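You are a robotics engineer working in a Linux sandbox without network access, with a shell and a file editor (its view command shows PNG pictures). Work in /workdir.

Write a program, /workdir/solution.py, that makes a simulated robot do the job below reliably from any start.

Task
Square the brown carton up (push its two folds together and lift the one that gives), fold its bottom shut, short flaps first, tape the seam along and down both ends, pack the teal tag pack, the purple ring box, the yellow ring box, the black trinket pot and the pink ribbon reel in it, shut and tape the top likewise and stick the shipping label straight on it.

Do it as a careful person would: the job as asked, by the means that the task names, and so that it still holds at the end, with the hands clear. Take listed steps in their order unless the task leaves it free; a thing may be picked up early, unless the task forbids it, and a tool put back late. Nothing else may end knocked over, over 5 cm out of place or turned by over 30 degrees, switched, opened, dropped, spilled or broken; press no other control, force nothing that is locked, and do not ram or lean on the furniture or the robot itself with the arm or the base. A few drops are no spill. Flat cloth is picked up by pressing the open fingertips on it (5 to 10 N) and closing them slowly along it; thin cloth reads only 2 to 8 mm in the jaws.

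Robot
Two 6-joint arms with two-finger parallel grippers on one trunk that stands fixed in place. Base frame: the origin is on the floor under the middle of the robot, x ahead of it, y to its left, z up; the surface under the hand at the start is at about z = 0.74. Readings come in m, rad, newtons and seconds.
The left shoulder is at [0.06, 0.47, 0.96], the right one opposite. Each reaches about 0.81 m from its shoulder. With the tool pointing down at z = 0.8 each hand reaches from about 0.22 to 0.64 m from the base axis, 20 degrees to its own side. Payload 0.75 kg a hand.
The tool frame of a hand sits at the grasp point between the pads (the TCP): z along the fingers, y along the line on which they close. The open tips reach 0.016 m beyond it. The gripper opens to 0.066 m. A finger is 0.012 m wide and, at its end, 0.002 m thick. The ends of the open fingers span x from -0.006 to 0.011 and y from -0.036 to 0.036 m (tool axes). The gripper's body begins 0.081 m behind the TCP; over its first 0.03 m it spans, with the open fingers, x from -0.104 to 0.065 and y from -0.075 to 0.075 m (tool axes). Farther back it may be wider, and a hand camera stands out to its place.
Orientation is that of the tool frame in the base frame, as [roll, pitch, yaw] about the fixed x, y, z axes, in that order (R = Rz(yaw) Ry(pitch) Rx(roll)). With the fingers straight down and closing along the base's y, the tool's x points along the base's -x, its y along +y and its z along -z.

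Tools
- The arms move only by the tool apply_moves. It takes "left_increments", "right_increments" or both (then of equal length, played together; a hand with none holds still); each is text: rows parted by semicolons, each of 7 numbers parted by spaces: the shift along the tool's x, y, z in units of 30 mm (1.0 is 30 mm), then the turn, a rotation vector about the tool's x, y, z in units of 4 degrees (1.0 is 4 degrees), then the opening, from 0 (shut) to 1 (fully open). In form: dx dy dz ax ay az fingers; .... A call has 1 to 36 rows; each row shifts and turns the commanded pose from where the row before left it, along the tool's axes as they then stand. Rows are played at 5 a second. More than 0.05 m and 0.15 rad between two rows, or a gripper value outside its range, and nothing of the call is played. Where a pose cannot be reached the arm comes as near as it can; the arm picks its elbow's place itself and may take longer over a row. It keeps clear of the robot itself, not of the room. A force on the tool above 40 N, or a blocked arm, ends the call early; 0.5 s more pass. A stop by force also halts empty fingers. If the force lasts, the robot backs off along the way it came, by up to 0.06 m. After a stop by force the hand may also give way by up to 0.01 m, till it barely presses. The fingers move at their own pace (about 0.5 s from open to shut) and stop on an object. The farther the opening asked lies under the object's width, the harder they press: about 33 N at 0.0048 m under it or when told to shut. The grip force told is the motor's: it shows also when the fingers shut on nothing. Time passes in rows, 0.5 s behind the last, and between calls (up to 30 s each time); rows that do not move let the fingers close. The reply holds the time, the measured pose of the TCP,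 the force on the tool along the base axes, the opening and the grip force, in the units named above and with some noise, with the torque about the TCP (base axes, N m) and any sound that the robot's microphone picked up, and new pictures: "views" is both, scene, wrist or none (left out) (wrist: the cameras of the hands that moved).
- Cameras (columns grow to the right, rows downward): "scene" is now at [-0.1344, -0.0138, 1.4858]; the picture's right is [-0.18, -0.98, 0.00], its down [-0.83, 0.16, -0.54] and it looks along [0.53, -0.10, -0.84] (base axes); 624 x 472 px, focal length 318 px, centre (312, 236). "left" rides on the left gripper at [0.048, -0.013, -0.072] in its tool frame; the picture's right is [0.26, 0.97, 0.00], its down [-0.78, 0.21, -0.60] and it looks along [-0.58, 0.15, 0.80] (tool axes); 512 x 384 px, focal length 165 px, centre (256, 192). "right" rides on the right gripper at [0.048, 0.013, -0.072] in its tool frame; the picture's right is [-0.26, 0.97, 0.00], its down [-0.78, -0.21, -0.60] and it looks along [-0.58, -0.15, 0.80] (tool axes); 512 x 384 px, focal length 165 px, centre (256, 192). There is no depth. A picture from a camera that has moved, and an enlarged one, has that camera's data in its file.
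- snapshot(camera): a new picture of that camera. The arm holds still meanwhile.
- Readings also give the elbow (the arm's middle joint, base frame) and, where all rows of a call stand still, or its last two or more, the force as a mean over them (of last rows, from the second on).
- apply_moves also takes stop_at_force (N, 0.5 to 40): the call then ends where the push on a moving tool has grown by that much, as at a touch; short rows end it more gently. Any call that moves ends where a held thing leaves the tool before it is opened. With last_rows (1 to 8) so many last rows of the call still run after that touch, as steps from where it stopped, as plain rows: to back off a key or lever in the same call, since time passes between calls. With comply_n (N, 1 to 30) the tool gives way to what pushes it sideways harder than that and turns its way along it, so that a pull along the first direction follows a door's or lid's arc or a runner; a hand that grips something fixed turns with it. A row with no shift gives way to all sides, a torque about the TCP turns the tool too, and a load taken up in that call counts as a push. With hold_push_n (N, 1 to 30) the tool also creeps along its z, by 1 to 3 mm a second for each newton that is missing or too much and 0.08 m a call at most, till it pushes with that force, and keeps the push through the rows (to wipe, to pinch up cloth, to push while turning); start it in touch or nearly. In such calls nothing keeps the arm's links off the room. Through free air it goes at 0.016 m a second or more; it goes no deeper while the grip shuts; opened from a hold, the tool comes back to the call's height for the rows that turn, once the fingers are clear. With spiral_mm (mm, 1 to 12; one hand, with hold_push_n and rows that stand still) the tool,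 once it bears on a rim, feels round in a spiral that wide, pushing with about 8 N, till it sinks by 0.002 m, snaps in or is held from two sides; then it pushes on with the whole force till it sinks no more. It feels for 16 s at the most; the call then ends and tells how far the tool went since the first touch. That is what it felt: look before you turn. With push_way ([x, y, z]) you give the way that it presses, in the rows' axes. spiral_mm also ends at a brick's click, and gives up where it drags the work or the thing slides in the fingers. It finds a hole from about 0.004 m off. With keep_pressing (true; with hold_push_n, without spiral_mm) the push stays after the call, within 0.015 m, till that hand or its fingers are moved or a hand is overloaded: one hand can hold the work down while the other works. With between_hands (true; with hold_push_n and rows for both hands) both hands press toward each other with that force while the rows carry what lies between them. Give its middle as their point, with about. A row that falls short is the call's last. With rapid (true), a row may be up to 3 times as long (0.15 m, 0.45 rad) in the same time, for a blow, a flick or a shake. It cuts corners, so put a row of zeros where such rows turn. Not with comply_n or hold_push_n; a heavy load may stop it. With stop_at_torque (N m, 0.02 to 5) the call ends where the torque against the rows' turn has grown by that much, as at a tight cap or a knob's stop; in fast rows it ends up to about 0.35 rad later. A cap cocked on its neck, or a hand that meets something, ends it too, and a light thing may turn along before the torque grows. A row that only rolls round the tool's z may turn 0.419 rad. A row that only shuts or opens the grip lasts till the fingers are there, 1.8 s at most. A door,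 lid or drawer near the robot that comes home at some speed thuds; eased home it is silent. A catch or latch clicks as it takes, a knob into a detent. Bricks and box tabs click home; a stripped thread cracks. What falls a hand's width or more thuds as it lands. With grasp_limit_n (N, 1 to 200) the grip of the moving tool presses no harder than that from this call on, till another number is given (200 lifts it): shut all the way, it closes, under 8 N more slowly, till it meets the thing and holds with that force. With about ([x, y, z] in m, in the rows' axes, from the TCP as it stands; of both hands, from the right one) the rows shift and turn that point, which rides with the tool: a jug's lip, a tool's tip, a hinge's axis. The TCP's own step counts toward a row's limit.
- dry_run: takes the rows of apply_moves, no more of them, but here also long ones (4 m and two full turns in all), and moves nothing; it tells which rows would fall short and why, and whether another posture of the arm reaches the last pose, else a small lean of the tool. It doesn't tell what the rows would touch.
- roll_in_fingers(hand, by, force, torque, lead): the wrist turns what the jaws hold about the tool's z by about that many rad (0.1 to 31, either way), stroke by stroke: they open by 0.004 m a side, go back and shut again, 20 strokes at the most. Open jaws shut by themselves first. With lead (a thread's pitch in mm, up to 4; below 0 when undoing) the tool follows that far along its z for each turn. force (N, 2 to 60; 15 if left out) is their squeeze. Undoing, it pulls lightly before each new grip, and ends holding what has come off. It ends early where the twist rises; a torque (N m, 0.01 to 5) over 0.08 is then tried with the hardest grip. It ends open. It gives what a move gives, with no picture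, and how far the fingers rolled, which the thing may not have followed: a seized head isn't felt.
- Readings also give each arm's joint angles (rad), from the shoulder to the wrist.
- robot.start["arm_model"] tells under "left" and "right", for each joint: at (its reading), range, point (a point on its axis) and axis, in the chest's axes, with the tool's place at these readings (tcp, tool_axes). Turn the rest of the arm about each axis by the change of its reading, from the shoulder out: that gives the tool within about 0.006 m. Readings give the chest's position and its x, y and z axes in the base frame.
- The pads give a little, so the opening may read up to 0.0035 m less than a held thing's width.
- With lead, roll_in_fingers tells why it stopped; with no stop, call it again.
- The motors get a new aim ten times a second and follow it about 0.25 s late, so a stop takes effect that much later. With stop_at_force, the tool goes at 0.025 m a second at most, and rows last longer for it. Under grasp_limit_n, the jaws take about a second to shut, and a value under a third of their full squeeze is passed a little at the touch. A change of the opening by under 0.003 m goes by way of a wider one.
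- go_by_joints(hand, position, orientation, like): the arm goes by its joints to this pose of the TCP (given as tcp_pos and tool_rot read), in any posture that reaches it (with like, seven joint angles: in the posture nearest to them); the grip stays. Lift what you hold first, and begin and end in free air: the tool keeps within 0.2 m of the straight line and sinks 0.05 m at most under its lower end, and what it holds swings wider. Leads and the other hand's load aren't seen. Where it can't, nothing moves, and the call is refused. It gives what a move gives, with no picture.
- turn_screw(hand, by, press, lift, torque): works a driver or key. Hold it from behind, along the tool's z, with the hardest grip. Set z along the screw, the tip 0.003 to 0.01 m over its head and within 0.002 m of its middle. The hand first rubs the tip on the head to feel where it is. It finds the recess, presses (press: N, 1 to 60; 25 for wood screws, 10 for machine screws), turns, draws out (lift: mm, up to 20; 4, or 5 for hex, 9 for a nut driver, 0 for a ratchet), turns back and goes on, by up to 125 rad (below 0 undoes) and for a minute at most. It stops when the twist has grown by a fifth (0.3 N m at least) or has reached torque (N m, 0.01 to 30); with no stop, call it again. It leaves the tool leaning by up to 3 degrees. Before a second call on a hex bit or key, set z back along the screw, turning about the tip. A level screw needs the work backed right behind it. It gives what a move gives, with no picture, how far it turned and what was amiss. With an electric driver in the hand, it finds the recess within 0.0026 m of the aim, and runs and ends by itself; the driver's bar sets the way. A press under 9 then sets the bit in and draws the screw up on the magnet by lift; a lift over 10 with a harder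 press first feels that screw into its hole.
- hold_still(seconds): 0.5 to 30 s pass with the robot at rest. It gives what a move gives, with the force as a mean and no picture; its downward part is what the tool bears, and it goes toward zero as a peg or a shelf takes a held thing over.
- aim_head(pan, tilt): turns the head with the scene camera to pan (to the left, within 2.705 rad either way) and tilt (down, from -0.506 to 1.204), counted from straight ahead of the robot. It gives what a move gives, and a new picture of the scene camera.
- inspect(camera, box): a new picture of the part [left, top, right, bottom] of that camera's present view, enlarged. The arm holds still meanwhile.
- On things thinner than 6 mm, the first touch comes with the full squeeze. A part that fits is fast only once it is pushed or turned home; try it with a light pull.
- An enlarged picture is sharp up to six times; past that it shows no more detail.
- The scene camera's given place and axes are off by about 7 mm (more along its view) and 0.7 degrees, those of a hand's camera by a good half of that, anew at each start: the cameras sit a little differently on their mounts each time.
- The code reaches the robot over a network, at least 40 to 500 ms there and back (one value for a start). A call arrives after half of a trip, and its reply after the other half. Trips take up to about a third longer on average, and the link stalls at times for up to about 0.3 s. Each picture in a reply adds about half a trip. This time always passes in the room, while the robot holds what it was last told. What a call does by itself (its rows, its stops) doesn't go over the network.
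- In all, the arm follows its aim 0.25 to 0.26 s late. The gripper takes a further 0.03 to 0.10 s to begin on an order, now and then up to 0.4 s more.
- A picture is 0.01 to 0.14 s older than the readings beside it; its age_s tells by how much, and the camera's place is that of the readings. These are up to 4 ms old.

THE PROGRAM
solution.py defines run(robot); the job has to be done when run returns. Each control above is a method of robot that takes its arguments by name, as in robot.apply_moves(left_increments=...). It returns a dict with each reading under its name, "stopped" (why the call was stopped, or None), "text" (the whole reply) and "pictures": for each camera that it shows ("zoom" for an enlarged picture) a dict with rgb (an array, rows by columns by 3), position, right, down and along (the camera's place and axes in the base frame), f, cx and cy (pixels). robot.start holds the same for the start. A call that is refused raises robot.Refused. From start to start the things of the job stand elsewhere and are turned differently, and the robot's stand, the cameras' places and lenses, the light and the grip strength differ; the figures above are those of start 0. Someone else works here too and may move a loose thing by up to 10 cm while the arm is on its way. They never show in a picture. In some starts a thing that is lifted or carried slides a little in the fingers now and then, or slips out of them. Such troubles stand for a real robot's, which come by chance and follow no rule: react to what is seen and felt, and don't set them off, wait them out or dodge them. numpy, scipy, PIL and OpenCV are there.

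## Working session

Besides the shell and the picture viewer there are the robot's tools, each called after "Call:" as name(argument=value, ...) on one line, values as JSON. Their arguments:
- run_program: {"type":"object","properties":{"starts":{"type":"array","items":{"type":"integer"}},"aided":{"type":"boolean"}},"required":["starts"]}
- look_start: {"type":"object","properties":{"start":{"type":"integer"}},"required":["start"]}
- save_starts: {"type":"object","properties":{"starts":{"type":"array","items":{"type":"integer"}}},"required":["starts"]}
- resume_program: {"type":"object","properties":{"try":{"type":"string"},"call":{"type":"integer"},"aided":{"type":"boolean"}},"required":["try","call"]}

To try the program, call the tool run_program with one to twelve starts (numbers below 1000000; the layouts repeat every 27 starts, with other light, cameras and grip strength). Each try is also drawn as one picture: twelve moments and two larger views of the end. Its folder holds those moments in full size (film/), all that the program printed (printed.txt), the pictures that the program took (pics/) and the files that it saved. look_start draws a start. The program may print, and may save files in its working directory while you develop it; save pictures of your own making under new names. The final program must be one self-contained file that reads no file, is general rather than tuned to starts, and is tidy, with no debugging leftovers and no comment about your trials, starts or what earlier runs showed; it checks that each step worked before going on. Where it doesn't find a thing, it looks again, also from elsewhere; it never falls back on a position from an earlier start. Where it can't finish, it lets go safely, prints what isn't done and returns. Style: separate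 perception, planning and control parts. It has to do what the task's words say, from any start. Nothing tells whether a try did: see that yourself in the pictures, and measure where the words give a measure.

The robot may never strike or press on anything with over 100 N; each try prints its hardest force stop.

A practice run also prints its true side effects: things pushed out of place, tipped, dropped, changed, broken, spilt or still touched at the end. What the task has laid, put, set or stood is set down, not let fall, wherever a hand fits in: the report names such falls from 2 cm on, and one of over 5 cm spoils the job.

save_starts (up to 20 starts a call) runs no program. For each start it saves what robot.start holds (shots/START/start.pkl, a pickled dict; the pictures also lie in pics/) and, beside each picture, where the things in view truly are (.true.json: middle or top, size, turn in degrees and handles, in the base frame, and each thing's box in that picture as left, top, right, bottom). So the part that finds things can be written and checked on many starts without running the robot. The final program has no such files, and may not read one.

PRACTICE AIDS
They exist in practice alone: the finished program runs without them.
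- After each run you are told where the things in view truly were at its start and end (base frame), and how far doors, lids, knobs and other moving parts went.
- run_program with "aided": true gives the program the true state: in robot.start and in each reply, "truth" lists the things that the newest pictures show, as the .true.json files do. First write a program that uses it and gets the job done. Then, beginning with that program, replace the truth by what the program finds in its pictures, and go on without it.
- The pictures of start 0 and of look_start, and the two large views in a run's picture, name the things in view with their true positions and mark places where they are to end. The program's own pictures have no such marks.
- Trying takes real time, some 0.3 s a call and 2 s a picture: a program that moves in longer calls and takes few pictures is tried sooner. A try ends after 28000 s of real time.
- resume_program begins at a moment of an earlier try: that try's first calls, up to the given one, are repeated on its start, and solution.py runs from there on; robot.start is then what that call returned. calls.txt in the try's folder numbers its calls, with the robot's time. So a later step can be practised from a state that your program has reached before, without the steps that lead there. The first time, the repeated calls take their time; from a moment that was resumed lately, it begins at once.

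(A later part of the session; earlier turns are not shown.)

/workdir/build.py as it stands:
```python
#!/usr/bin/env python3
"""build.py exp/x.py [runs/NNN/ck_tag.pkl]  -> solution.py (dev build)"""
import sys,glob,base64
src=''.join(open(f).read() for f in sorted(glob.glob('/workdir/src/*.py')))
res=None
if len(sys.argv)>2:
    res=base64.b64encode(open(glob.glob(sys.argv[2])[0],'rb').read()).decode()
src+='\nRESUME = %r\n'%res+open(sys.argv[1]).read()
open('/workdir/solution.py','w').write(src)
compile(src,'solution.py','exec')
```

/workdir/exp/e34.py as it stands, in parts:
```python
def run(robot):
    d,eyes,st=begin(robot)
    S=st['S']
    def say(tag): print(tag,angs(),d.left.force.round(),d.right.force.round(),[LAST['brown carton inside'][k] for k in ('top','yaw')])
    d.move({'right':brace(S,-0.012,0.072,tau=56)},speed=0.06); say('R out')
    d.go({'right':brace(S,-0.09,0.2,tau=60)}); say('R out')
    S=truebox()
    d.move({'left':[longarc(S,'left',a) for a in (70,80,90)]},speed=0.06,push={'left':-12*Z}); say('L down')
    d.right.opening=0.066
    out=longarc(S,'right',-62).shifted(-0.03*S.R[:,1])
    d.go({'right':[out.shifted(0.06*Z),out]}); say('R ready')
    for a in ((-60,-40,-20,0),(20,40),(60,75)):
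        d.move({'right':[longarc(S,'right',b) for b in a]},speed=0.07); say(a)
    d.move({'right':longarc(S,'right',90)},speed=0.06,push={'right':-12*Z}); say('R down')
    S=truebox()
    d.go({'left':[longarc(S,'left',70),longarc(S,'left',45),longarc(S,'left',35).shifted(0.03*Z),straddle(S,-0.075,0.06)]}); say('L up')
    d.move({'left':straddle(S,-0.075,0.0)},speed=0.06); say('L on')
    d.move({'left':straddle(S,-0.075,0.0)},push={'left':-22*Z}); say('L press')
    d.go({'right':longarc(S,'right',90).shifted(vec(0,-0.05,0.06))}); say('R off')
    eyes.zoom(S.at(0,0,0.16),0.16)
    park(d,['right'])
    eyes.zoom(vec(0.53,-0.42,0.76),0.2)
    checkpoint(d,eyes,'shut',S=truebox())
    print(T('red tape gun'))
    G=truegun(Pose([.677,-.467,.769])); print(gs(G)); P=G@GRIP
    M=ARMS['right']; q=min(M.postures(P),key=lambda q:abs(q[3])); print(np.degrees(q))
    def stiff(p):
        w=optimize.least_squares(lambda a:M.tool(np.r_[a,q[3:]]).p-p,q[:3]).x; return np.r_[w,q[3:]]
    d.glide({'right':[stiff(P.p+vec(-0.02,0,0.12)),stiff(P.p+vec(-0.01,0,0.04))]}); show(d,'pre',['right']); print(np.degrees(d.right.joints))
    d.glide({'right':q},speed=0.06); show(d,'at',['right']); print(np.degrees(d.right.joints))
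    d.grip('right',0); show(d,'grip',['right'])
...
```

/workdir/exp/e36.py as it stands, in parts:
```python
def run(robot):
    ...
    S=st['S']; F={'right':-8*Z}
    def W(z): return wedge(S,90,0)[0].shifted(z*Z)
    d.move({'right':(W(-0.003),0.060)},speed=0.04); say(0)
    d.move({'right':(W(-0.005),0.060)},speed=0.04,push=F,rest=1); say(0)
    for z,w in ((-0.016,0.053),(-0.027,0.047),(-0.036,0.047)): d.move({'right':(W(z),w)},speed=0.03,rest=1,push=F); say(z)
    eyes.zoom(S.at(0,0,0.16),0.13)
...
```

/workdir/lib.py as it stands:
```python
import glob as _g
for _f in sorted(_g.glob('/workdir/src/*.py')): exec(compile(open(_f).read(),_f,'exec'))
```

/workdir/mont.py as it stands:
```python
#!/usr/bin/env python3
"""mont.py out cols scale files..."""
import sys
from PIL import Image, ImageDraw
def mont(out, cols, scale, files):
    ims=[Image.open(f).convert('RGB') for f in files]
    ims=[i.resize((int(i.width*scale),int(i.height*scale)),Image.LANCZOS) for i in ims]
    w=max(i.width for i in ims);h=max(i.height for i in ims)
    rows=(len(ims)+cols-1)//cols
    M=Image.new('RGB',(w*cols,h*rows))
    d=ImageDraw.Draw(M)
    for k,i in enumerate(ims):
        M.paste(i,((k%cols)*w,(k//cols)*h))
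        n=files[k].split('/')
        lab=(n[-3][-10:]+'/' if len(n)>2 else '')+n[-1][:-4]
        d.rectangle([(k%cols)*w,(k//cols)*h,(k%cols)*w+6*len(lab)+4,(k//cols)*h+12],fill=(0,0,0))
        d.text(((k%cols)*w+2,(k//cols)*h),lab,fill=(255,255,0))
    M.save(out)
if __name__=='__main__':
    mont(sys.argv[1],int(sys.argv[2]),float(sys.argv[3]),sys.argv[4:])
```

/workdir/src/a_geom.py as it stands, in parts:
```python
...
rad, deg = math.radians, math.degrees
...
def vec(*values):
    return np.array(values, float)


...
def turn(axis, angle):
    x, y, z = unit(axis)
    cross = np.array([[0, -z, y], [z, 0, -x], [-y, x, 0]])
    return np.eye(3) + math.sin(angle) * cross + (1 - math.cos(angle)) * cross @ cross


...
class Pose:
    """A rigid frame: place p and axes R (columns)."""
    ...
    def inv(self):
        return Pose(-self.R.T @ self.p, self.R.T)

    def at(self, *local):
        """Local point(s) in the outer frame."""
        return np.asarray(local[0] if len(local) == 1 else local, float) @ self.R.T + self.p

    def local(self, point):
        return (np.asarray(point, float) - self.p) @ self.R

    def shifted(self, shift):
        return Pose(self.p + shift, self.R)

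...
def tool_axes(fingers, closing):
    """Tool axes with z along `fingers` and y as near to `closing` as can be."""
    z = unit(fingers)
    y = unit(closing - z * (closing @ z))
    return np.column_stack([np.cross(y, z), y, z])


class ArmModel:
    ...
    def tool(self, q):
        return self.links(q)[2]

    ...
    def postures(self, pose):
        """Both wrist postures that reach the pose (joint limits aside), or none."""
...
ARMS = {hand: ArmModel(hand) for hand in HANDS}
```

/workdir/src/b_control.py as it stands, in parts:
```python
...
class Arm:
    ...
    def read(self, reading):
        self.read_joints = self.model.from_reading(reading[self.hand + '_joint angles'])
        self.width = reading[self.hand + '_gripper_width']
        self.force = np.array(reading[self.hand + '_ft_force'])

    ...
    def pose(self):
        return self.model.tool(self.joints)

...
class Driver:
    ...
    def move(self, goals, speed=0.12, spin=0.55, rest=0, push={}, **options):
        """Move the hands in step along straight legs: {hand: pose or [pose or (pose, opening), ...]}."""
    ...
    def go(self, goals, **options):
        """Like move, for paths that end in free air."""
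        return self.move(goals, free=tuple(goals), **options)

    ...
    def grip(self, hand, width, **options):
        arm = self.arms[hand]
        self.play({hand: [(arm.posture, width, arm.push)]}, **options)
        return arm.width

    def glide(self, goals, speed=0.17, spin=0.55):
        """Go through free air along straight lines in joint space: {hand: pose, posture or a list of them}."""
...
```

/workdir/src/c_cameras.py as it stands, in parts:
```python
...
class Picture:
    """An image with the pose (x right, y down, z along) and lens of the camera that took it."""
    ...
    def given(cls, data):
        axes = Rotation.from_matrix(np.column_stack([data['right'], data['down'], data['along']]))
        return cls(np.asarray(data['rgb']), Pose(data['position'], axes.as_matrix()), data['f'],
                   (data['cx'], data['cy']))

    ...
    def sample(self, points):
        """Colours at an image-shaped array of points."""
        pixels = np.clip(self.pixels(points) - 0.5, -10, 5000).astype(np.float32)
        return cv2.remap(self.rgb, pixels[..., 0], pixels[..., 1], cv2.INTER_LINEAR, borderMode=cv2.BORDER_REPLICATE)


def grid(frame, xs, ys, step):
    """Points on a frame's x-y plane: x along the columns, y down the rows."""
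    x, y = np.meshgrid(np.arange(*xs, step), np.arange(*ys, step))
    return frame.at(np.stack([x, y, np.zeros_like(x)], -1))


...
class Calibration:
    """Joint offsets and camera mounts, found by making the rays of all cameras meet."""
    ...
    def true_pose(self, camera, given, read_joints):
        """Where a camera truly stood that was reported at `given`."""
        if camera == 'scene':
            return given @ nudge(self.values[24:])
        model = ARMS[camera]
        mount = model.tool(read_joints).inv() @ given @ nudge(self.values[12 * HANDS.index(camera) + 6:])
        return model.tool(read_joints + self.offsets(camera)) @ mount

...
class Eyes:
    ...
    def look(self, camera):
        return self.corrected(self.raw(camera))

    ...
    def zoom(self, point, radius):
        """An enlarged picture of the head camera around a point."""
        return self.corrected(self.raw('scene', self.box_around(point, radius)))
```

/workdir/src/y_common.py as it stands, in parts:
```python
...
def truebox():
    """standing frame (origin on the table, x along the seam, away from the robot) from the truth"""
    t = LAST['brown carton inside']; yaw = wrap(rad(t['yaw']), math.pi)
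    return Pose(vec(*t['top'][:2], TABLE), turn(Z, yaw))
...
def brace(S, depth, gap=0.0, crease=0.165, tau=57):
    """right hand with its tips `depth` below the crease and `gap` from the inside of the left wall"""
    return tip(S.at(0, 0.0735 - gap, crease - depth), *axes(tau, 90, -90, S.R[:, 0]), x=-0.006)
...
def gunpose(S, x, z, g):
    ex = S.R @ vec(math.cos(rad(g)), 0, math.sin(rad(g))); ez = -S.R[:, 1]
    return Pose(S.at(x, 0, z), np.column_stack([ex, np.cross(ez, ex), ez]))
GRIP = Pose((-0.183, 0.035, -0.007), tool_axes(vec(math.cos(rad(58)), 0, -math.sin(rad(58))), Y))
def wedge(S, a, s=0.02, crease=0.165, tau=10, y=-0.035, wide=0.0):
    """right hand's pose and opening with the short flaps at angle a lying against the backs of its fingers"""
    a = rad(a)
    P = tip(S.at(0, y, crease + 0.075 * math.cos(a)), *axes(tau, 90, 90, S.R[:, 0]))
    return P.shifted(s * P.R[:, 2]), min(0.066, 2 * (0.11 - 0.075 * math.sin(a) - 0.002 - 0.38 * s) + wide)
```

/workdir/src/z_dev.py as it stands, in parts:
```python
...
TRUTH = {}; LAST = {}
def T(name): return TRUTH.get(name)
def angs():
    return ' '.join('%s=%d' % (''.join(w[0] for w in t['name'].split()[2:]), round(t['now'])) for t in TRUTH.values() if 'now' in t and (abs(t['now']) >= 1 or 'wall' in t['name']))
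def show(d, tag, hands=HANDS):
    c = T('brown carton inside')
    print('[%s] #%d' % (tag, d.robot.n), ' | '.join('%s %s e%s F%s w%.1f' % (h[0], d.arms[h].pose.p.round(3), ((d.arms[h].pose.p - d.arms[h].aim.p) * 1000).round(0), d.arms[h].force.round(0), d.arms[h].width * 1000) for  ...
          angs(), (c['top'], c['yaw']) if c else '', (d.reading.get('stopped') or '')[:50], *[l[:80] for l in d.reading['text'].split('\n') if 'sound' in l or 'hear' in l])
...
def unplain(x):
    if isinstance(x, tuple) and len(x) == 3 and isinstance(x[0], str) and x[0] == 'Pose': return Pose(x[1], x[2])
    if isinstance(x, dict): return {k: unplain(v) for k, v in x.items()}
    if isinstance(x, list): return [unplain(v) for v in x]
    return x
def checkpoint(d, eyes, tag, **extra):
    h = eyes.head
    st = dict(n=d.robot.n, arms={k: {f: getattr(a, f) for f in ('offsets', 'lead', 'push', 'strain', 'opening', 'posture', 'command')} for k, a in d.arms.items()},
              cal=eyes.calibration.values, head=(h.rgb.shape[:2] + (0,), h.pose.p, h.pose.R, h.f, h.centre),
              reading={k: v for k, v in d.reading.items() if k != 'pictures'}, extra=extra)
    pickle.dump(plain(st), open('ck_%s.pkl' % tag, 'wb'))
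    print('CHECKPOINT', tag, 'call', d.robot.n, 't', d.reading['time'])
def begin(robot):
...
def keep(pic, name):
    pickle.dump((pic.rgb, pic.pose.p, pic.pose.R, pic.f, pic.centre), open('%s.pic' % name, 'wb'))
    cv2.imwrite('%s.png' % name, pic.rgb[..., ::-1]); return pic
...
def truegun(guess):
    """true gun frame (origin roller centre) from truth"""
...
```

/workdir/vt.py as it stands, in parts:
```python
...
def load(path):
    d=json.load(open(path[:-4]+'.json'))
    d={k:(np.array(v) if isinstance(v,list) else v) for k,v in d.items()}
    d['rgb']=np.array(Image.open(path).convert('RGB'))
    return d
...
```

Call:
resume_program(try="049_start7", call=195, aided=true)

```text
start 7: the program ran to its end; ended at 260 s after 24 calls; force stops 0; side effects: carton front bottom is still touched; carton left bottom is still touched; carton right bottom is still touched; picture: runs/051_start7/film.png
truly, at the start (base frame, m): brown carton middle [0.419, -0.052, 0.742], turned -85.0 degrees; teal tag pack middle [0.54, 0.212, 0.76], turned -90.0 degrees; brown carton inside top [0.379, -0.055, 0.818], turned -85.0 degrees; purple ring box middle [0.369, 0.262, 0.768], turned -90.0 degrees; yellow ring box middle [0.369, 0.162, 0.768], turned -90.0 degrees; black trinket pot middle [0.456, 0.262, 0.771], turned -90.0 degrees; pink ribbon reel middle [0.456, 0.162, 0.761], turned -90.0 degrees; shipping label middle [0.66, 0.194, 0.815], turned -89.0 degrees; brown carton left bottom flap middle [0.336, -0.023, 0.748], turned to 0.0 degrees (shut 90.0, open 0.0); brown carton front bottom flap middle [0.335, -0.058, 0.742], turned to 0.0 degrees (shut 90.0, open 0.0); black work board middle [0.454, 0.212, 0.744], turned -90.0 degrees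; brown carton left wall middle [0.416, -0.017, 0.748], turned to 2.0 degrees (shut 90.0, open 0.0); brown carton back bottom flap middle [0.347, -0.208, 0.751], turned to 0.0 degrees (shut 90.0, open 0.0); brown carton back wall middle [0.431, -0.201, 0.751], turned to 178.0 degrees (shut 90.0, open 0.0); brown carton left top flap middle [0.496, -0.01, 0.748], turned to 0.0 degrees (shut 90.0, open 0.0); brown carton front top flap middle [0.502, -0.045, 0.742], turned to 0.0 degrees (shut 90.0, open 0.0)
truly, at the end (base frame, m): brown carton middle [0.381, -0.036, 0.861], turned 176.0 degrees; teal tag pack middle [0.54, 0.212, 0.76], turned -90.0 degrees; brown carton inside top [0.375, -0.113, 0.901], turned 176.0 degrees; purple ring box middle [0.369, 0.262, 0.768], turned -90.0 degrees; yellow ring box middle [0.369, 0.162, 0.768], turned -90.0 degrees; black trinket pot middle [0.456, 0.262, 0.771], turned -90.0 degrees; pink ribbon reel middle [0.456, 0.162, 0.761], turned -90.0 degrees; brown carton front bottom flap middle [0.378, -0.074, 0.907], turned to 90.8 degrees (shut 90.0, open 0.0); brown carton back wall middle [0.364, -0.189, 0.861], turned to 92.6 degrees (shut 90.0, open 0.0); brown carton left bottom flap middle [0.448, -0.116, 0.891], turned to 107.9 degrees (shut 90.0, open 0.0); brown carton right bottom flap middle [0.298, -0.109, 0.897], turned to 98.8 degrees (shut 90.0, open 0.0); brown carton back bottom flap middle [0.362, -0.22, 0.929], turned to -55.2 degrees (shut 90.0, open 0.0); brown carton back top flap middle [0.364, -0.187, 0.778], turned to 2.9 degrees (shut 90.0, open 0.0); brown carton left wall middle [0.484, -0.12, 0.861], turned to 87.4 degrees (shut 90.0, open 0.0); brown carton right wall middle [0.261, -0.105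, 0.861], turned to 87.4 degrees (shut 90.0, open 0.0); brown carton front top flap middle [0.381, -0.037, 0.778], turned to 1.0 degrees (shut 90.0, open 0.0)
truly, parts that move: brown carton left bottom flap turns from 90 (shut) to 0 (open) degrees: 0 at the start, 0 to 107.9 on the way, 107.9 at the end; brown carton front bottom flap turns from 90 (shut) to 0 (open) degrees: 0 at the start, -37 to 90.8 on the way, 90.8 at the end; brown carton left wall turns from 90 (shut) to 0 (open) degrees: 2 at the start, 2 to 88 on the way, 87.4 at the end; brown carton back bottom flap turns from 90 (shut) to 0 (open) degrees: 0 at the start, -55.3 to 0 on the way, -55.2 at the end; brown carton back wall turns from 90 (shut) to 0 (open) degrees: 178 at the start, 92 to 178 on the way, 92.6 at the end; brown carton left top flap turns from 90 (shut) to 0 (open) degrees: 0 at the start, 0 to 0 on the way, 0 at the end; brown carton front top flap turns from 90 (shut) to 0 (open) degrees: 0 at the start, 0 to 2 on the way, 1 at the end; brown carton right bottom flap turns from 90 (shut) to 0 (open) degrees: 64.5 at the start, 64.5 to 98.8 on the way, 98.8 at the end
0 fbf=-37 bbf=-55 bw=92 rbf=67 lbf=78 rw=88 lw=88 [ 3. -1. -1.] [-0. -0.  6.] 57.7 60.0 tipz 0.0012 [[0.374, -0.105, 0.901], 178.0]
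0 fbf=-37 bw=92 bbf=-55 lbf=82 rbf=71 lw=88 rw=88 [ 2. -2. -1.] [ 2.  1. 11.] 54.6 60.0 tipz -0.0035 [[0.374, -0.105, 0.901], 178.0]
-0.016 bw=92 fbf=-37 bbf=-55 rbf=84 lbf=95 lw=88 rw=88 [ 4. -2.  0.] [0. 0. 5.] 47.3 53.0 tipz -0.0232 [[0.373, -0.108, 0.902], 177.0]
-0.027 bw=92 fbf=-37 rbf=92 bbf=-55 lbf=100 lw=88 rw=88 [ 3. -2. -0.] [0. 1. 3.] 44.7 47.0 tipz -0.0367 [[0.374, -0.109, 0.901], 176.0]
-0.036 bw=92 fbf=-37 lbf=107 rbf=98 bbf=-55 lw=88 rw=88 [ 2. -1. -1.] [1. 0. 4.] 47.0 47.0 tipz -0.0442 [[0.374, -0.109, 0.901], 177.0]
CHECKPOINT wedge call 206 t 248.4
(-40, -20, 0) fbf=-7 bw=93 lbf=107 rbf=98 bbf=-55 lw=87 rw=87 [-4.  5.  0.] [-0. -1.  4.] 46.8 47.0 tipz -0.0448 [[0.375, -0.111, 0.902], 176.0]
(20, 40) fbf=29 bw=93 lbf=108 rbf=99 bbf=-55 btf=2 lw=87 rw=87 [-4.  7.  3.] [-1. -1.  4.] 46.8 47.0 tipz -0.0462 [[0.375, -0.112, 0.901], 176.0]
(55,) fbf=44 bw=93 lbf=108 rbf=99 bbf=-55 btf=3 lw=87 rw=87 [-5.  7.  5.] [-0. -2.  3.] 46.7 47.0 tipz -0.0462 [[0.376, -0.113, 0.901], 176.0]
(70,) fbf=58 bw=93 lbf=108 rbf=99 bbf=-55 btf=4 lw=87 rw=87 [-4.  7.  4.] [ 0. -1.  5.] 46.7 47.0 tipz -0.0462 [[0.375, -0.114, 0.901], 176.0]
(85,) fbf=72 bw=93 lbf=108 rbf=99 bbf=-55 btf=4 lw=87 rw=87 [-3.  4.  6.] [-0. -1.  5.] 47.0 47.0 tipz -0.0462 [[0.375, -0.114, 0.901], 176.0]
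L down fbf=91 bw=93 lbf=108 rbf=99 bbf=-55 btf=3 lw=87 rw=87 [-1.  1. 15.] [ 1. -1.  4.] 47.0 47.0 tipz -0.0462 [[0.375, -0.113, 0.901], 176.0]
CHECKPOINT first call 219 t 259.1
```

```bash
cd /workdir
python3 - <<'E'
s=open('/workdir/exp/e34.py').read()
a=s.index("    d.move({'right':brace(S,-0.012"); b=s.index("    d.right.opening=0.066")
s=s[:a]+"""    def W(z): return wedge(S,90,0)[0].shifted(z*Z)
    d.grip('right',0.02); d.go({'right':W(0.08)}); say('R out')
    S=truebox()
"""+s[b:]
s=s.replace("d.go({'right':[out.shifted(0.06*Z),out]}); say('R ready')","d.glide({'right':[out.shifted(0.08*Z),out]}); d.go({'right':out}); say('R ready')")
s=s.replace("    S=truebox()\n    d.go({'left':[longarc","    S=truebox(); checkpoint(d,eyes,'both',S=S)\n    d.go({'left':[longarc")
s=s.replace("    eyes.zoom(vec(0.53,-0.42,0.76),0.2)\n","    eyes.zoom(vec(0.53,-0.42,0.76),0.2); eyes.look('scene')\n")
open('/workdir/exp/e34.py','w').write(s)
E
./build.py exp/e34.py runs/051_start7/ck_first.pkl
```

```text
(no output)
```

Call:
resume_program(try="051_start7", call=219, aided=true)

```text
start 7: the program crashed; ended at 301 s after 31 calls; force stops 0; side effects: carton back bottom is still touched; carton front bottom is still touched; picture: runs/052_start7/film.png
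truly, at the start (base frame, m): brown carton middle [0.419, -0.052, 0.742], turned -85.0 degrees; teal tag pack middle [0.54, 0.212, 0.76], turned -90.0 degrees; brown carton inside top [0.379, -0.055, 0.818], turned -85.0 degrees; purple ring box middle [0.369, 0.262, 0.768], turned -90.0 degrees; yellow ring box middle [0.369, 0.162, 0.768], turned -90.0 degrees; black trinket pot middle [0.456, 0.262, 0.771], turned -90.0 degrees; pink ribbon reel middle [0.456, 0.162, 0.761], turned -90.0 degrees; shipping label middle [0.66, 0.194, 0.815], turned -89.0 degrees; brown carton left bottom flap middle [0.336, -0.023, 0.748], turned to 0.0 degrees (shut 90.0, open 0.0); brown carton front bottom flap middle [0.335, -0.058, 0.742], turned to 0.0 degrees (shut 90.0, open 0.0); black work board middle [0.454, 0.212, 0.744], turned -90.0 degrees; brown carton left wall middle [0.416, -0.017, 0.748], turned to 2.0 degrees (shut 90.0, open 0.0); brown carton back bottom flap middle [0.347, -0.208, 0.751], turned to 0.0 degrees (shut 90.0, open 0.0); brown carton back wall middle [0.431, -0.201, 0.751], turned to 178.0 degrees (shut 90.0, open 0.0); brown carton left top flap middle [0.496, -0.01, 0.748], turned to 0.0 degrees (shut 90.0, open 0.0); brown carton front top flap middle [0.502, -0.045, 0.742], turned to 0.0 degrees (shut 90.0, open 0.0)
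truly, at the end (base frame, m): brown carton middle [0.381, -0.027, 0.861], turned 176.0 degrees; teal tag pack middle [0.54, 0.212, 0.76], turned -90.0 degrees; brown carton inside top [0.376, -0.103, 0.901], turned 176.0 degrees; purple ring box middle [0.369, 0.262, 0.768], turned -90.0 degrees; yellow ring box middle [0.369, 0.162, 0.768], turned -90.0 degrees; shipping label middle [0.66, 0.194, 0.815], turned -89.0 degrees; brown carton right bottom flap middle [0.299, -0.1, 0.903], turned to 90.0 degrees (shut 90.0, open 0.0); brown carton right wall middle [0.261, -0.096, 0.861], turned to 87.5 degrees (shut 90.0, open 0.0); brown carton back bottom flap middle [0.366, -0.141, 0.907], turned to 90.3 degrees (shut 90.0, open 0.0); brown carton front bottom flap middle [0.378, -0.065, 0.906], turned to 90.3 degrees (shut 90.0, open 0.0); brown carton back wall middle [0.364, -0.18, 0.861], turned to 92.5 degrees (shut 90.0, open 0.0); brown carton right top flap middle [0.261, -0.096, 0.781], turned to 0.6 degrees (shut 90.0, open 0.0); brown carton left bottom flap middle [0.446, -0.106, 0.903], turned to 90.0 degrees (shut 90.0, open 0.0); brown carton front top flap middle [0.38, -0.032, 0.777], turned to 7.3 degrees (shut 90.0, open 0.0); brown carton back top flap middle [0.364, -0.18, 0.778], turned to 0.2 degrees (shut 90.0, open 0.0); brown carton left wall middle [0.484, -0.111, 0.861], turned to 87.5 degrees (shut 90.0, open 0.0)
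truly, parts that move: brown carton left bottom flap turns from 90 (shut) to 0 (open) degrees: 0 at the start, 0 to 107.6 on the way, 90 at the end; brown carton front bottom flap turns from 90 (shut) to 0 (open) degrees: 0 at the start, -37 to 90.8 on the way, 90.3 at the end; brown carton left wall turns from 90 (shut) to 0 (open) degrees: 2 at the start, 2 to 88 on the way, 87.5 at the end; brown carton back bottom flap turns from 90 (shut) to 0 (open) degrees: 0 at the start, -55.3 to 90.3 on the way, 90.3 at the end; brown carton back wall turns from 90 (shut) to 0 (open) degrees: 178 at the start, 92 to 178 on the way, 92.5 at the end; brown carton left top flap turns from 90 (shut) to 0 (open) degrees: 0 at the start, 0 to 0 on the way, 0 at the end; brown carton front top flap turns from 90 (shut) to 0 (open) degrees: 0 at the start, 0 to 10.4 on the way, 7.3 at the end; brown carton right bottom flap turns from 90 (shut) to 0 (open) degrees: 64.5 at the start, 64.5 to 98.7 on the way, 90 at the end
R out fbf=90 rbf=94 lbf=93 bbf=-55 bw=93 rw=87 lw=87 [-1.  1. 16.] [ 0.  0. -2.] [[0.375, -0.112, 0.901], 176.0]
R ready fbf=90 bbf=-55 rbf=90 lbf=90 bw=93 rw=87 lw=87 [ 1.  1. 15.] [ 4.  1. -3.] [[0.375, -0.112, 0.901], 176.0]
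(-60, -40, -20, 0) fbf=90 bbf=-10 rbf=90 lbf=90 bw=93 rw=87 lw=87 ftf=9 [-1. -0. 15.] [-3. -3. -1.] [[0.376, -0.102, 0.901], 176.0]
(20, 40) fbf=90 bbf=27 rbf=90 lbf=90 bw=93 rw=87 lw=87 ftf=10 [-1.  1. 15.] [-4. -3.  4.] [[0.376, -0.099, 0.9], 176.0]
(60, 75) bbf=64 fbf=90 rbf=90 lbf=90 bw=93 rw=87 lw=87 ftf=10 [-1.  1. 16.] [-1. -2.  4.] [[0.376, -0.099, 0.9], 176.0]
R down bbf=90 fbf=90 bw=93 rbf=90 lbf=90 rw=87 lw=87 [ 0.  1. 14.] [-2.  0. 15.] [[0.376, -0.103, 0.901], 176.0]
CHECKPOINT both call 237 t 282.9
L up bbf=90 fbf=53 lbf=90 bw=93 rbf=90 lw=87 rw=87 btf=2 [-2.  5. -0.] [-2.  0. 16.] [[0.375, -0.107, 0.901], 176.0]
L on bbf=90 rbf=90 fbf=79 lbf=90 bw=93 rw=87 lw=87 btf=2 [ 0. -2.  5.] [-2. -0. 16.] [[0.375, -0.107, 0.901], 176.0]
L press bbf=90 rbf=90 rw=87 fbf=90 bw=93 lbf=90 lw=87 [ 1. -2. 24.] [-2. -0. 15.] [[0.376, -0.103, 0.901], 176.0]
R off rbf=90 rw=87 bbf=90 fbf=90 bw=93 lbf=90 lw=87 [ 0. -2. 24.] [-1.  0. -2.] [[0.376, -0.103, 0.901], 176.0]
CHECKPOINT shut call 250 t 300.3
None
Traceback (most recent call last):
  File "solution.py", line 777, in run
    G=truegun(Pose([.677,-.467,.769])); print(gs(G)); P=G@GRIP
                                              ~~^^^
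  File "solution.py", line 713, in gs
    return 'roller %s x %s axis %s' % (G.p, G.R[:, 0].round(3), G.R[:, 2].round(3))
                                       ^^^
AttributeError: 'NoneType' object has no attribute 'p'
```

```bash
cd /workdir && ls runs/052_start7/pics; ./mont.py tmp/m.png 2 1.0 $(ls runs/052_start7/pics/*.png | tail -3); python3 - <<'E'
import json,glob
for s in range(14):
    for f in glob.glob('/workdir/shots/%d/pics/*.true.json'%s):
        for t in json.load(open(f))['things']:
            if 'gun' in t['name']: print(s,f[-16:-10],{k:v for k,v in t.items() if k in('centre','yaw','handles')})
E
```

```text
263_zoom.json
263_zoom.png
292_zoom.json
292_zoom.png
295_zoom.json
295_zoom.png
296_scene.json
296_scene.png
```

View /workdir/tmp/m.png

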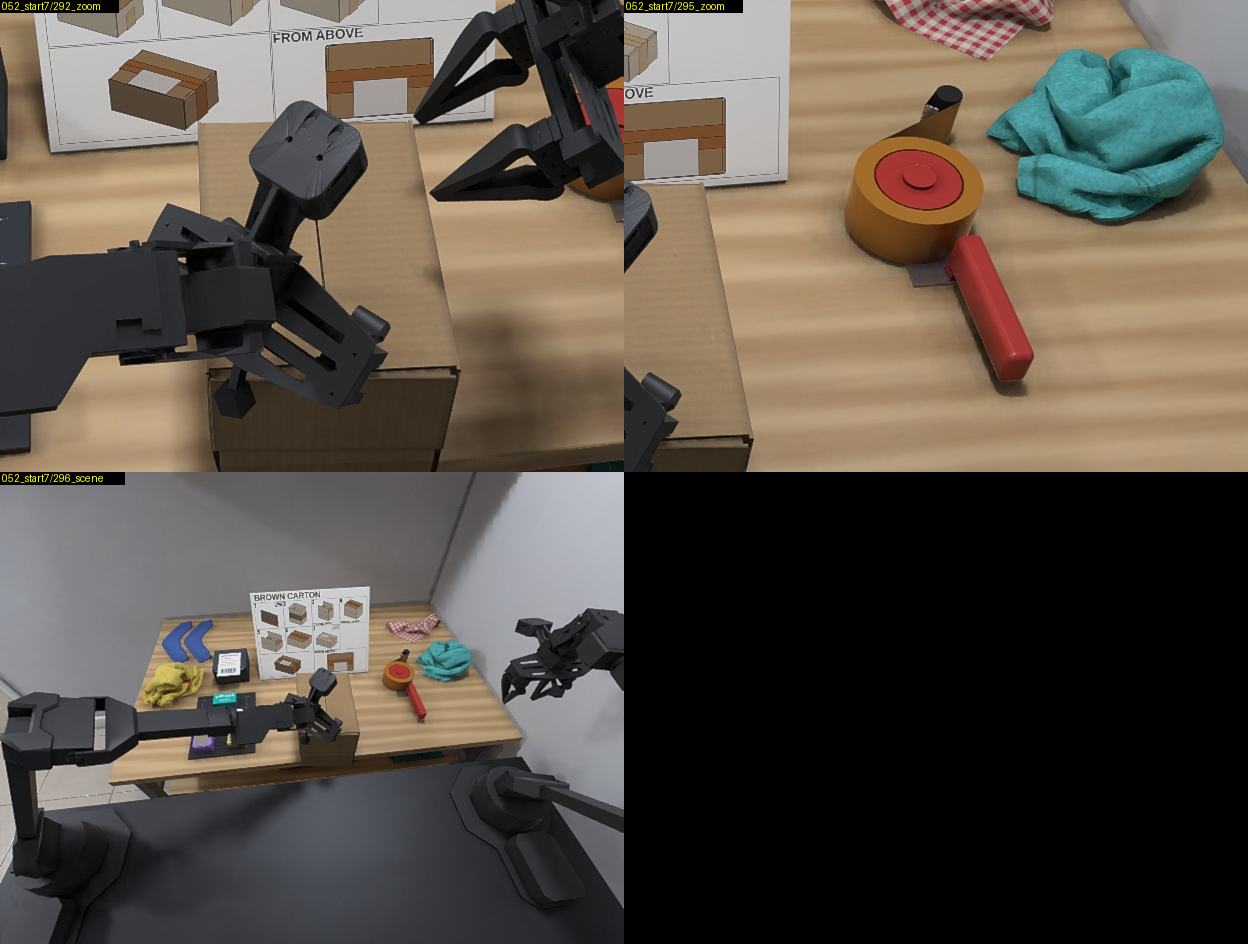

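```bash
cd /workdir
cat > tmp/c.py <<'E'
from lib import *
import json
st=unplain(pickle.load(open('runs/052_start7/ck_shut.pkl','rb'))); cal=Calibration(st['cal'])
j=json.load(open('runs/052_start7/pics/295_zoom.json')); print(j.keys())
j['rgb']=cv2.imread('runs/052_start7/pics/295_zoom.png')[...,::-1].copy()
p=Picture.given(j); p.pose=cal.true_pose('scene',p.pose,None)
g=grid(Pose((0,0,0.79),np.column_stack([-Y,-X,-Z])),(0.3,0.55),(-0.72,-0.35),0.0005)
im=p.sample(g); cv2.imwrite('tmp/m.png',im[...,::-1])
hsv=cv2.cvtColor(im,cv2.COLOR_RGB2HSV); red=((hsv[...,0]<6)|(hsv[...,0]>174))&(hsv[...,1]>130)&(hsv[...,2]>125)
n,lab,s,c=cv2.connectedComponentsWithStats(cv2.morphologyEx(red.astype(np.uint8),cv2.MORPH_CLOSE,np.ones((7,7))))
for k in range(1,n):
    if s[k,4]>1000:
        P=g[lab==k][:,:2].astype(np.float32); print(cv2.minAreaRect(P))
E
python3 - < tmp/c.py
```

```text
dict_keys(['position', 'right', 'down', 'along', 'f', 'cx', 'cy', 'age_s'])
((0.569746196269989, -0.4105307459831238), (0.07144402712583542, 0.07132001966238022), 82.87509155273438)
((0.43608808517456055, -0.42459461092948914), (0.025068428367376328, 0.1283828765153885), 88.39997100830078)
```

View /workdir/tmp/m.png

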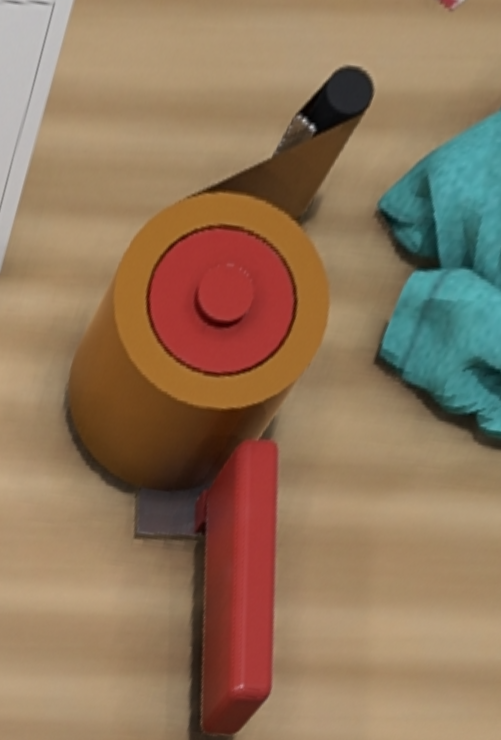

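```bash
cd /workdir && cat > exp/e37.py <<'E'
def run(robot):
    d,eyes,st=begin(robot)
    S=st['S']; G=Pose([.6725,-.4727,.769],turn(Z,rad(-2))); P=G@GRIP
    M=ARMS['right']; q=min(M.postures(P),key=lambda q:abs(q[3])); print(np.degrees(q))
    def stiff(p):
        w=optimize.least_squares(lambda a:M.tool(np.r_[a,q[3:]]).p-p,q[:3]).x; return np.r_[w,q[3:]]
    d.glide({'right':[stiff(P.p+vec(-0.02,0,0.12)),stiff(P.p+vec(-0.01,0,0.04))]}); show(d,'pre',['right']); print(np.degrees(d.right.joints))
    d.glide({'right':q},speed=0.06); show(d,'at',['right']); print(np.degrees(d.right.joints))
    d.grip('right',0); show(d,'grip',['right'])
    d.glide({'right':[stiff(P.p+0.05*Z),stiff(P.p+0.15*Z)]},speed=0.08); show(d,'lift',['right'])
    eyes.zoom(P.p+vec(0.05,0,0.15),0.2); eyes.look('right')
    hold=GRIP.inv(); g=truegun(d.right.pose@hold); print(T('red tape gun'))
    if g: hold=d.right.pose.inv()@g; print(GRIP.inv(),hold)
    up=gunpose(S,0.03,0.23,285).shifted(-0.2*Y)
    d.glide({'right':up@hold.inv()}); show(d,'up',['right'])
    keep(eyes.zoom(up.at(-0.1,0.03,0),0.2),'gun_scene'); keep(eyes.look('right'),'gun_right')
    g=truegun(d.right.pose@hold)
    if g: hold=d.right.pose.inv()@g; print(hold)
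    checkpoint(d,eyes,'gun',S=S,G=G,hold=hold)
E
./build.py exp/e37.py runs/052_start7/ck_shut.pkl
```

```text
(no output)
```

Call:
resume_program(try="052_start7", call=250, aided=true)

```text
start 7: the program ran to its end; ended at 320 s after 14 calls; force stops 0; side effects: carton back bottom is still touched; carton front bottom is still touched; tape gun is still touched; picture: runs/053_start7/film.png
truly, at the start (base frame, m): brown carton middle [0.419, -0.052, 0.742], turned -85.0 degrees; teal tag pack middle [0.54, 0.212, 0.76], turned -90.0 degrees; brown carton inside top [0.379, -0.055, 0.818], turned -85.0 degrees; purple ring box middle [0.369, 0.262, 0.768], turned -90.0 degrees; yellow ring box middle [0.369, 0.162, 0.768], turned -90.0 degrees; black trinket pot middle [0.456, 0.262, 0.771], turned -90.0 degrees; pink ribbon reel middle [0.456, 0.162, 0.761], turned -90.0 degrees; shipping label middle [0.66, 0.194, 0.815], turned -89.0 degrees; brown carton left bottom flap middle [0.336, -0.023, 0.748], turned to 0.0 degrees (shut 90.0, open 0.0); brown carton front bottom flap middle [0.335, -0.058, 0.742], turned to 0.0 degrees (shut 90.0, open 0.0); black work board middle [0.454, 0.212, 0.744], turned -90.0 degrees; brown carton left wall middle [0.416, -0.017, 0.748], turned to 2.0 degrees (shut 90.0, open 0.0); brown carton back bottom flap middle [0.347, -0.208, 0.751], turned to 0.0 degrees (shut 90.0, open 0.0); brown carton back wall middle [0.431, -0.201, 0.751], turned to 178.0 degrees (shut 90.0, open 0.0); brown carton left top flap middle [0.496, -0.01, 0.748], turned to 0.0 degrees (shut 90.0, open 0.0); brown carton front top flap middle [0.502, -0.045, 0.742], turned to 0.0 degrees (shut 90.0, open 0.0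)
truly, at the end (base frame, m): brown carton middle [0.381, -0.025, 0.861], turned 176.0 degrees; teal tag pack middle [0.54, 0.212, 0.76], turned -90.0 degrees; brown carton inside top [0.376, -0.102, 0.901], turned 176.0 degrees; purple ring box middle [0.369, 0.262, 0.768], turned -90.0 degrees; yellow ring box middle [0.369, 0.162, 0.768], turned -90.0 degrees; shipping label middle [0.66, 0.194, 0.815], turned -89.0 degrees; brown carton right bottom flap middle [0.299, -0.098, 0.903], turned to 90.0 degrees (shut 90.0, open 0.0); red tape gun middle [0.415, -0.306, 1.119], turned -6.0 degrees; brown carton right wall middle [0.261, -0.094, 0.861], turned to 87.5 degrees (shut 90.0, open 0.0); brown carton back bottom flap middle [0.367, -0.14, 0.907], turned to 90.3 degrees (shut 90.0, open 0.0); brown carton front bottom flap middle [0.378, -0.063, 0.906], turned to 90.3 degrees (shut 90.0, open 0.0); brown carton back wall middle [0.364, -0.178, 0.861], turned to 92.5 degrees (shut 90.0, open 0.0); brown carton right top flap middle [0.261, -0.094, 0.781], turned to 0.5 degrees (shut 90.0, open 0.0); brown carton left bottom flap middle [0.446, -0.105, 0.903], turned to 90.0 degrees (shut 90.0, open 0.0); brown carton left wall middle [0.484, -0.109, 0.861], turned to 87.5 degrees (shut 90.0, open 0.0); brown carton left top flap middle [0.485, -0.11, 0.781], turned to -1.1 degrees (shut 90.0, open 0.0)
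truly, parts that move: brown carton left bottom flap turns from 90 (shut) to 0 (open) degrees: 0 at the start, 0 to 107.5 on the way, 90 at the end; brown carton front bottom flap turns from 90 (shut) to 0 (open) degrees: 0 at the start, 0 to 90.8 on the way, 90.3 at the end; brown carton left wall turns from 90 (shut) to 0 (open) degrees: 2 at the start, 2 to 87.5 on the way, 87.5 at the end; brown carton back bottom flap turns from 90 (shut) to 0 (open) degrees: 0 at the start, -55.2 to 90.3 on the way, 90.3 at the end; brown carton back wall turns from 90 (shut) to 0 (open) degrees: 178 at the start, 92.5 to 178 on the way, 92.5 at the end; brown carton left top flap turns from 90 (shut) to 0 (open) degrees: 0 at the start, -1.2 to 0 on the way, -1.1 at the end; brown carton front top flap turns from 90 (shut) to 0 (open) degrees: 0 at the start, 0 to 0 on the way, 0 at the end; brown carton right bottom flap turns from 90 (shut) to 0 (open) degrees: 98.7 at the start, 90 to 98.7 on the way, 90 at the end
[  7.4241  27.4891 125.4759  47.2609  -6.7849 -39.0478]
[pre] #252 r [ 0.482 -0.434  0.802] e[ 0. -1. -0.] F[-4. -1.  2.] w65.8 rbf=90 rw=88 bbf=90 fbf=90 bw=92 lbf=90 ([0.376, -0.102, 0.901], 176.0) 
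[  7.2504  19.4037 129.9387  50.4272  -6.6085 -42.0823]
[at] #254 r [ 0.491 -0.432  0.762] e[ 0. -0.  0.] F[-2.  0.  2.] w65.8 rbf=90 rw=88 bbf=90 fbf=90 bw=92 lbf=90 ([0.376, -0.102, 0.901], 176.0) 
[  7.365   27.4824 125.355   48.1354  -6.6085 -40.0769]
[grip] #256 r [ 0.492 -0.431  0.762] e[ 1.  1. -0.] F[-2. -0.  1.] w21.5 rbf=90 rw=88 bbf=90 fbf=90 bw=92 lbf=90 ([0.376, -0.102, 0.901], 176.0) 
[lift] #258 r [ 0.486 -0.428  0.903] e[-2.  1. -3.] F[ 5.  2. -5.] w21.5 rbf=90 rw=88 bbf=90 fbf=90 bw=92 lbf=90 ([0.376, -0.102, 0.901], 176.0) 
{'name': 'red tape gun', 'centre': [0.528, -0.408, 0.92], 'size': [0.307, 0.125, 0.058], 'yaw': -1.0, 'tilt': 13, 'foot_top_z': [0.854, 0.985], 'handles': [[0.436, -0.425, 0.898]]}
Pose([-0.1589 -0.035   0.091 ], z=[-0.53   0.    -0.848], y=[0. 1. 0.]) Pose([-0.1565 -0.0287  0.1011], z=[-0.57   0.004 -0.822], y=[ 0.01   1.    -0.002])
[up] #262 r [ 0.387 -0.301  1.152] e[-0. -1. -2.] F[-0.  1. -6.] w21.5 rbf=90 rw=88 bbf=90 fbf=90 bw=92 lbf=90 ([0.376, -0.102, 0.901], 176.0) 
Pose([-0.1522 -0.0303  0.0992], z=[-0.569  0.043 -0.821], y=[0.03  0.999 0.032])
CHECKPOINT gun call 264 t 319.2
```

```bash
cd /workdir && ./mont.py tmp/m.png 2 1.0 $(ls runs/053_start7/pics/*.png | tail -4)
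```

```text
(no output)
```

View /workdir/tmp/m.png

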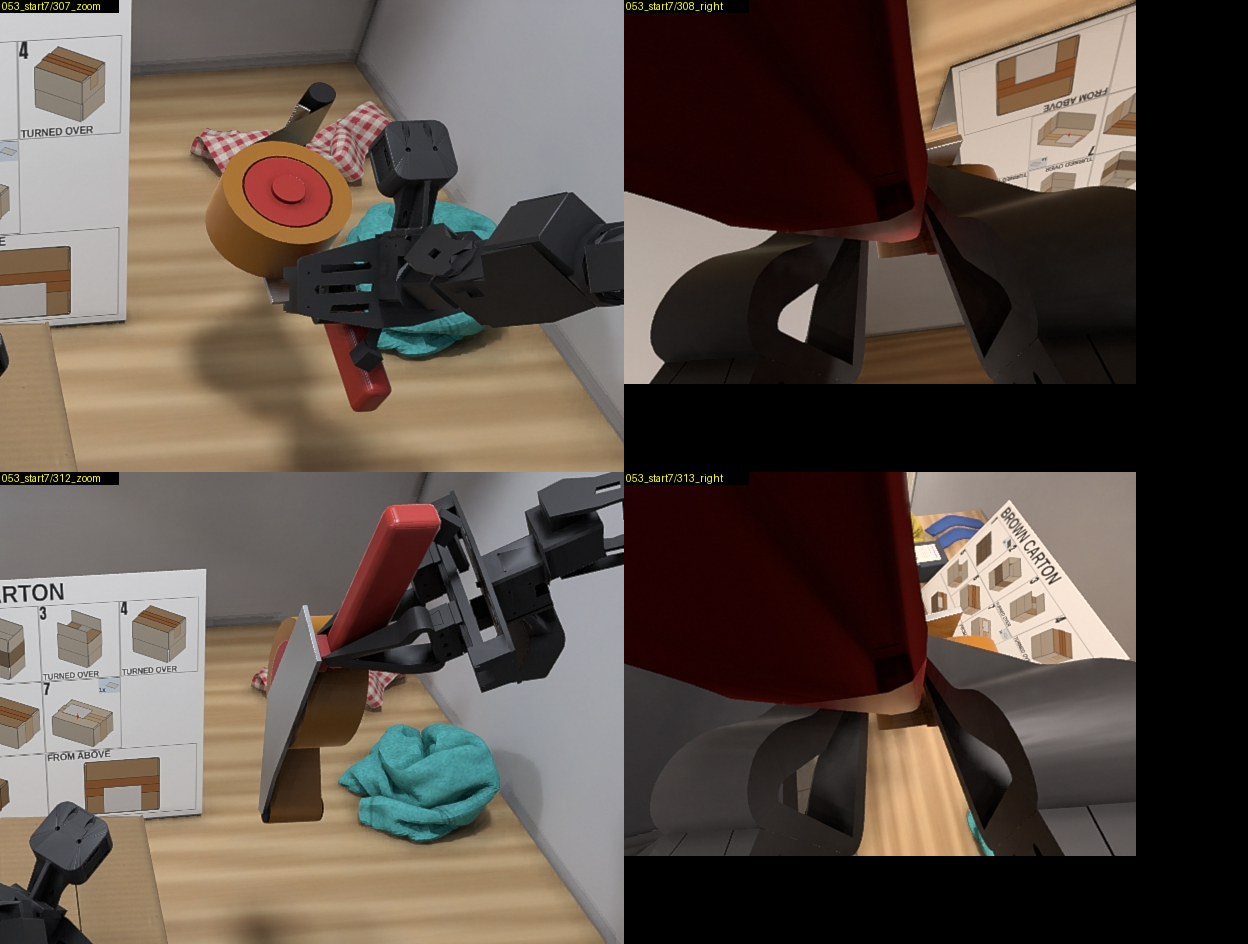

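```bash
cd /workdir && cat > exp/e38.py <<'E'
def run(robot):
    d,eyes,st=begin(robot)
    S=truebox() if 'brown carton inside' in LAST else st['S']; ex=S.R[:,0]
    hold=st['hold']; hold=Pose(hold.p,tool_axes(vec(-0.57,0.004,-0.822),Y)); c=0.165
    def say(tag):
        g=truegun(d.right.pose@hold); m=S.local((d.right.pose@hold).p)-c*Z
        print(tag,'model',m.round(3),'true',g and (S.local(g.p)-c*Z).round(3),'F',d.right.force.round(),d.left.force.round(),angs(),[LAST['brown carton inside'][k] for k in ('top','yaw')],[t for n,t in TRUTH.items() if 'tape' in n and 'gun' not in n],*[l[:80] for l in d.reading['text'].split('\n') if 'sound' in l or 'hear' in l])
    def G(x,z,g): return gunpose(S,x,c+z,g)@hold.inv()
    W=5*Z
    d.move({'right':[G(0.15,0.05,275).shifted(-0.1*Y),G(0.155,0.03,272),G(0.15,-0.05,272)]},push={'right':W}); say('beside')
    checkpoint(d,eyes,'beside',S=S,hold=hold,G=st['G'])
    d.move({'right':G(0.1255,-0.05,272)},speed=0.04,push={'right':W}); say('touch')
    d.move({'right':G(0.1255,-0.05,272)},speed=0.04,push={'right':W-6*ex},rest=3); say('press')
    for z in (-0.035,-0.015,0.003):
        d.move({'right':G(0.1255,z,272)},speed=0.03,push={'right':W-6*ex}); say(z)
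    for a in (30,60,90):
        n=ex*math.cos(rad(a))+Z*math.sin(rad(a))
        d.move({'right':G(0.112+0.0135*math.cos(rad(a)),0.003+0.0135*math.sin(rad(a)),274)},speed=0.03,push={'right':W-(6+a/15)*n}); say(a)
    for x in (0.09,0.06,0.03):
        d.move({'right':G(x,0.0165,275)},speed=0.04,push={'right':W-12*Z}); say(x)
    eyes.zoom(S.at(0.06,0,c),0.1)
    checkpoint(d,eyes,'ontop',S=S,hold=hold,G=st['G'])
    print(d.reading['text'])
E
./build.py exp/e38.py runs/053_start7/ck_gun.pkl
```

```text
(no output)
```

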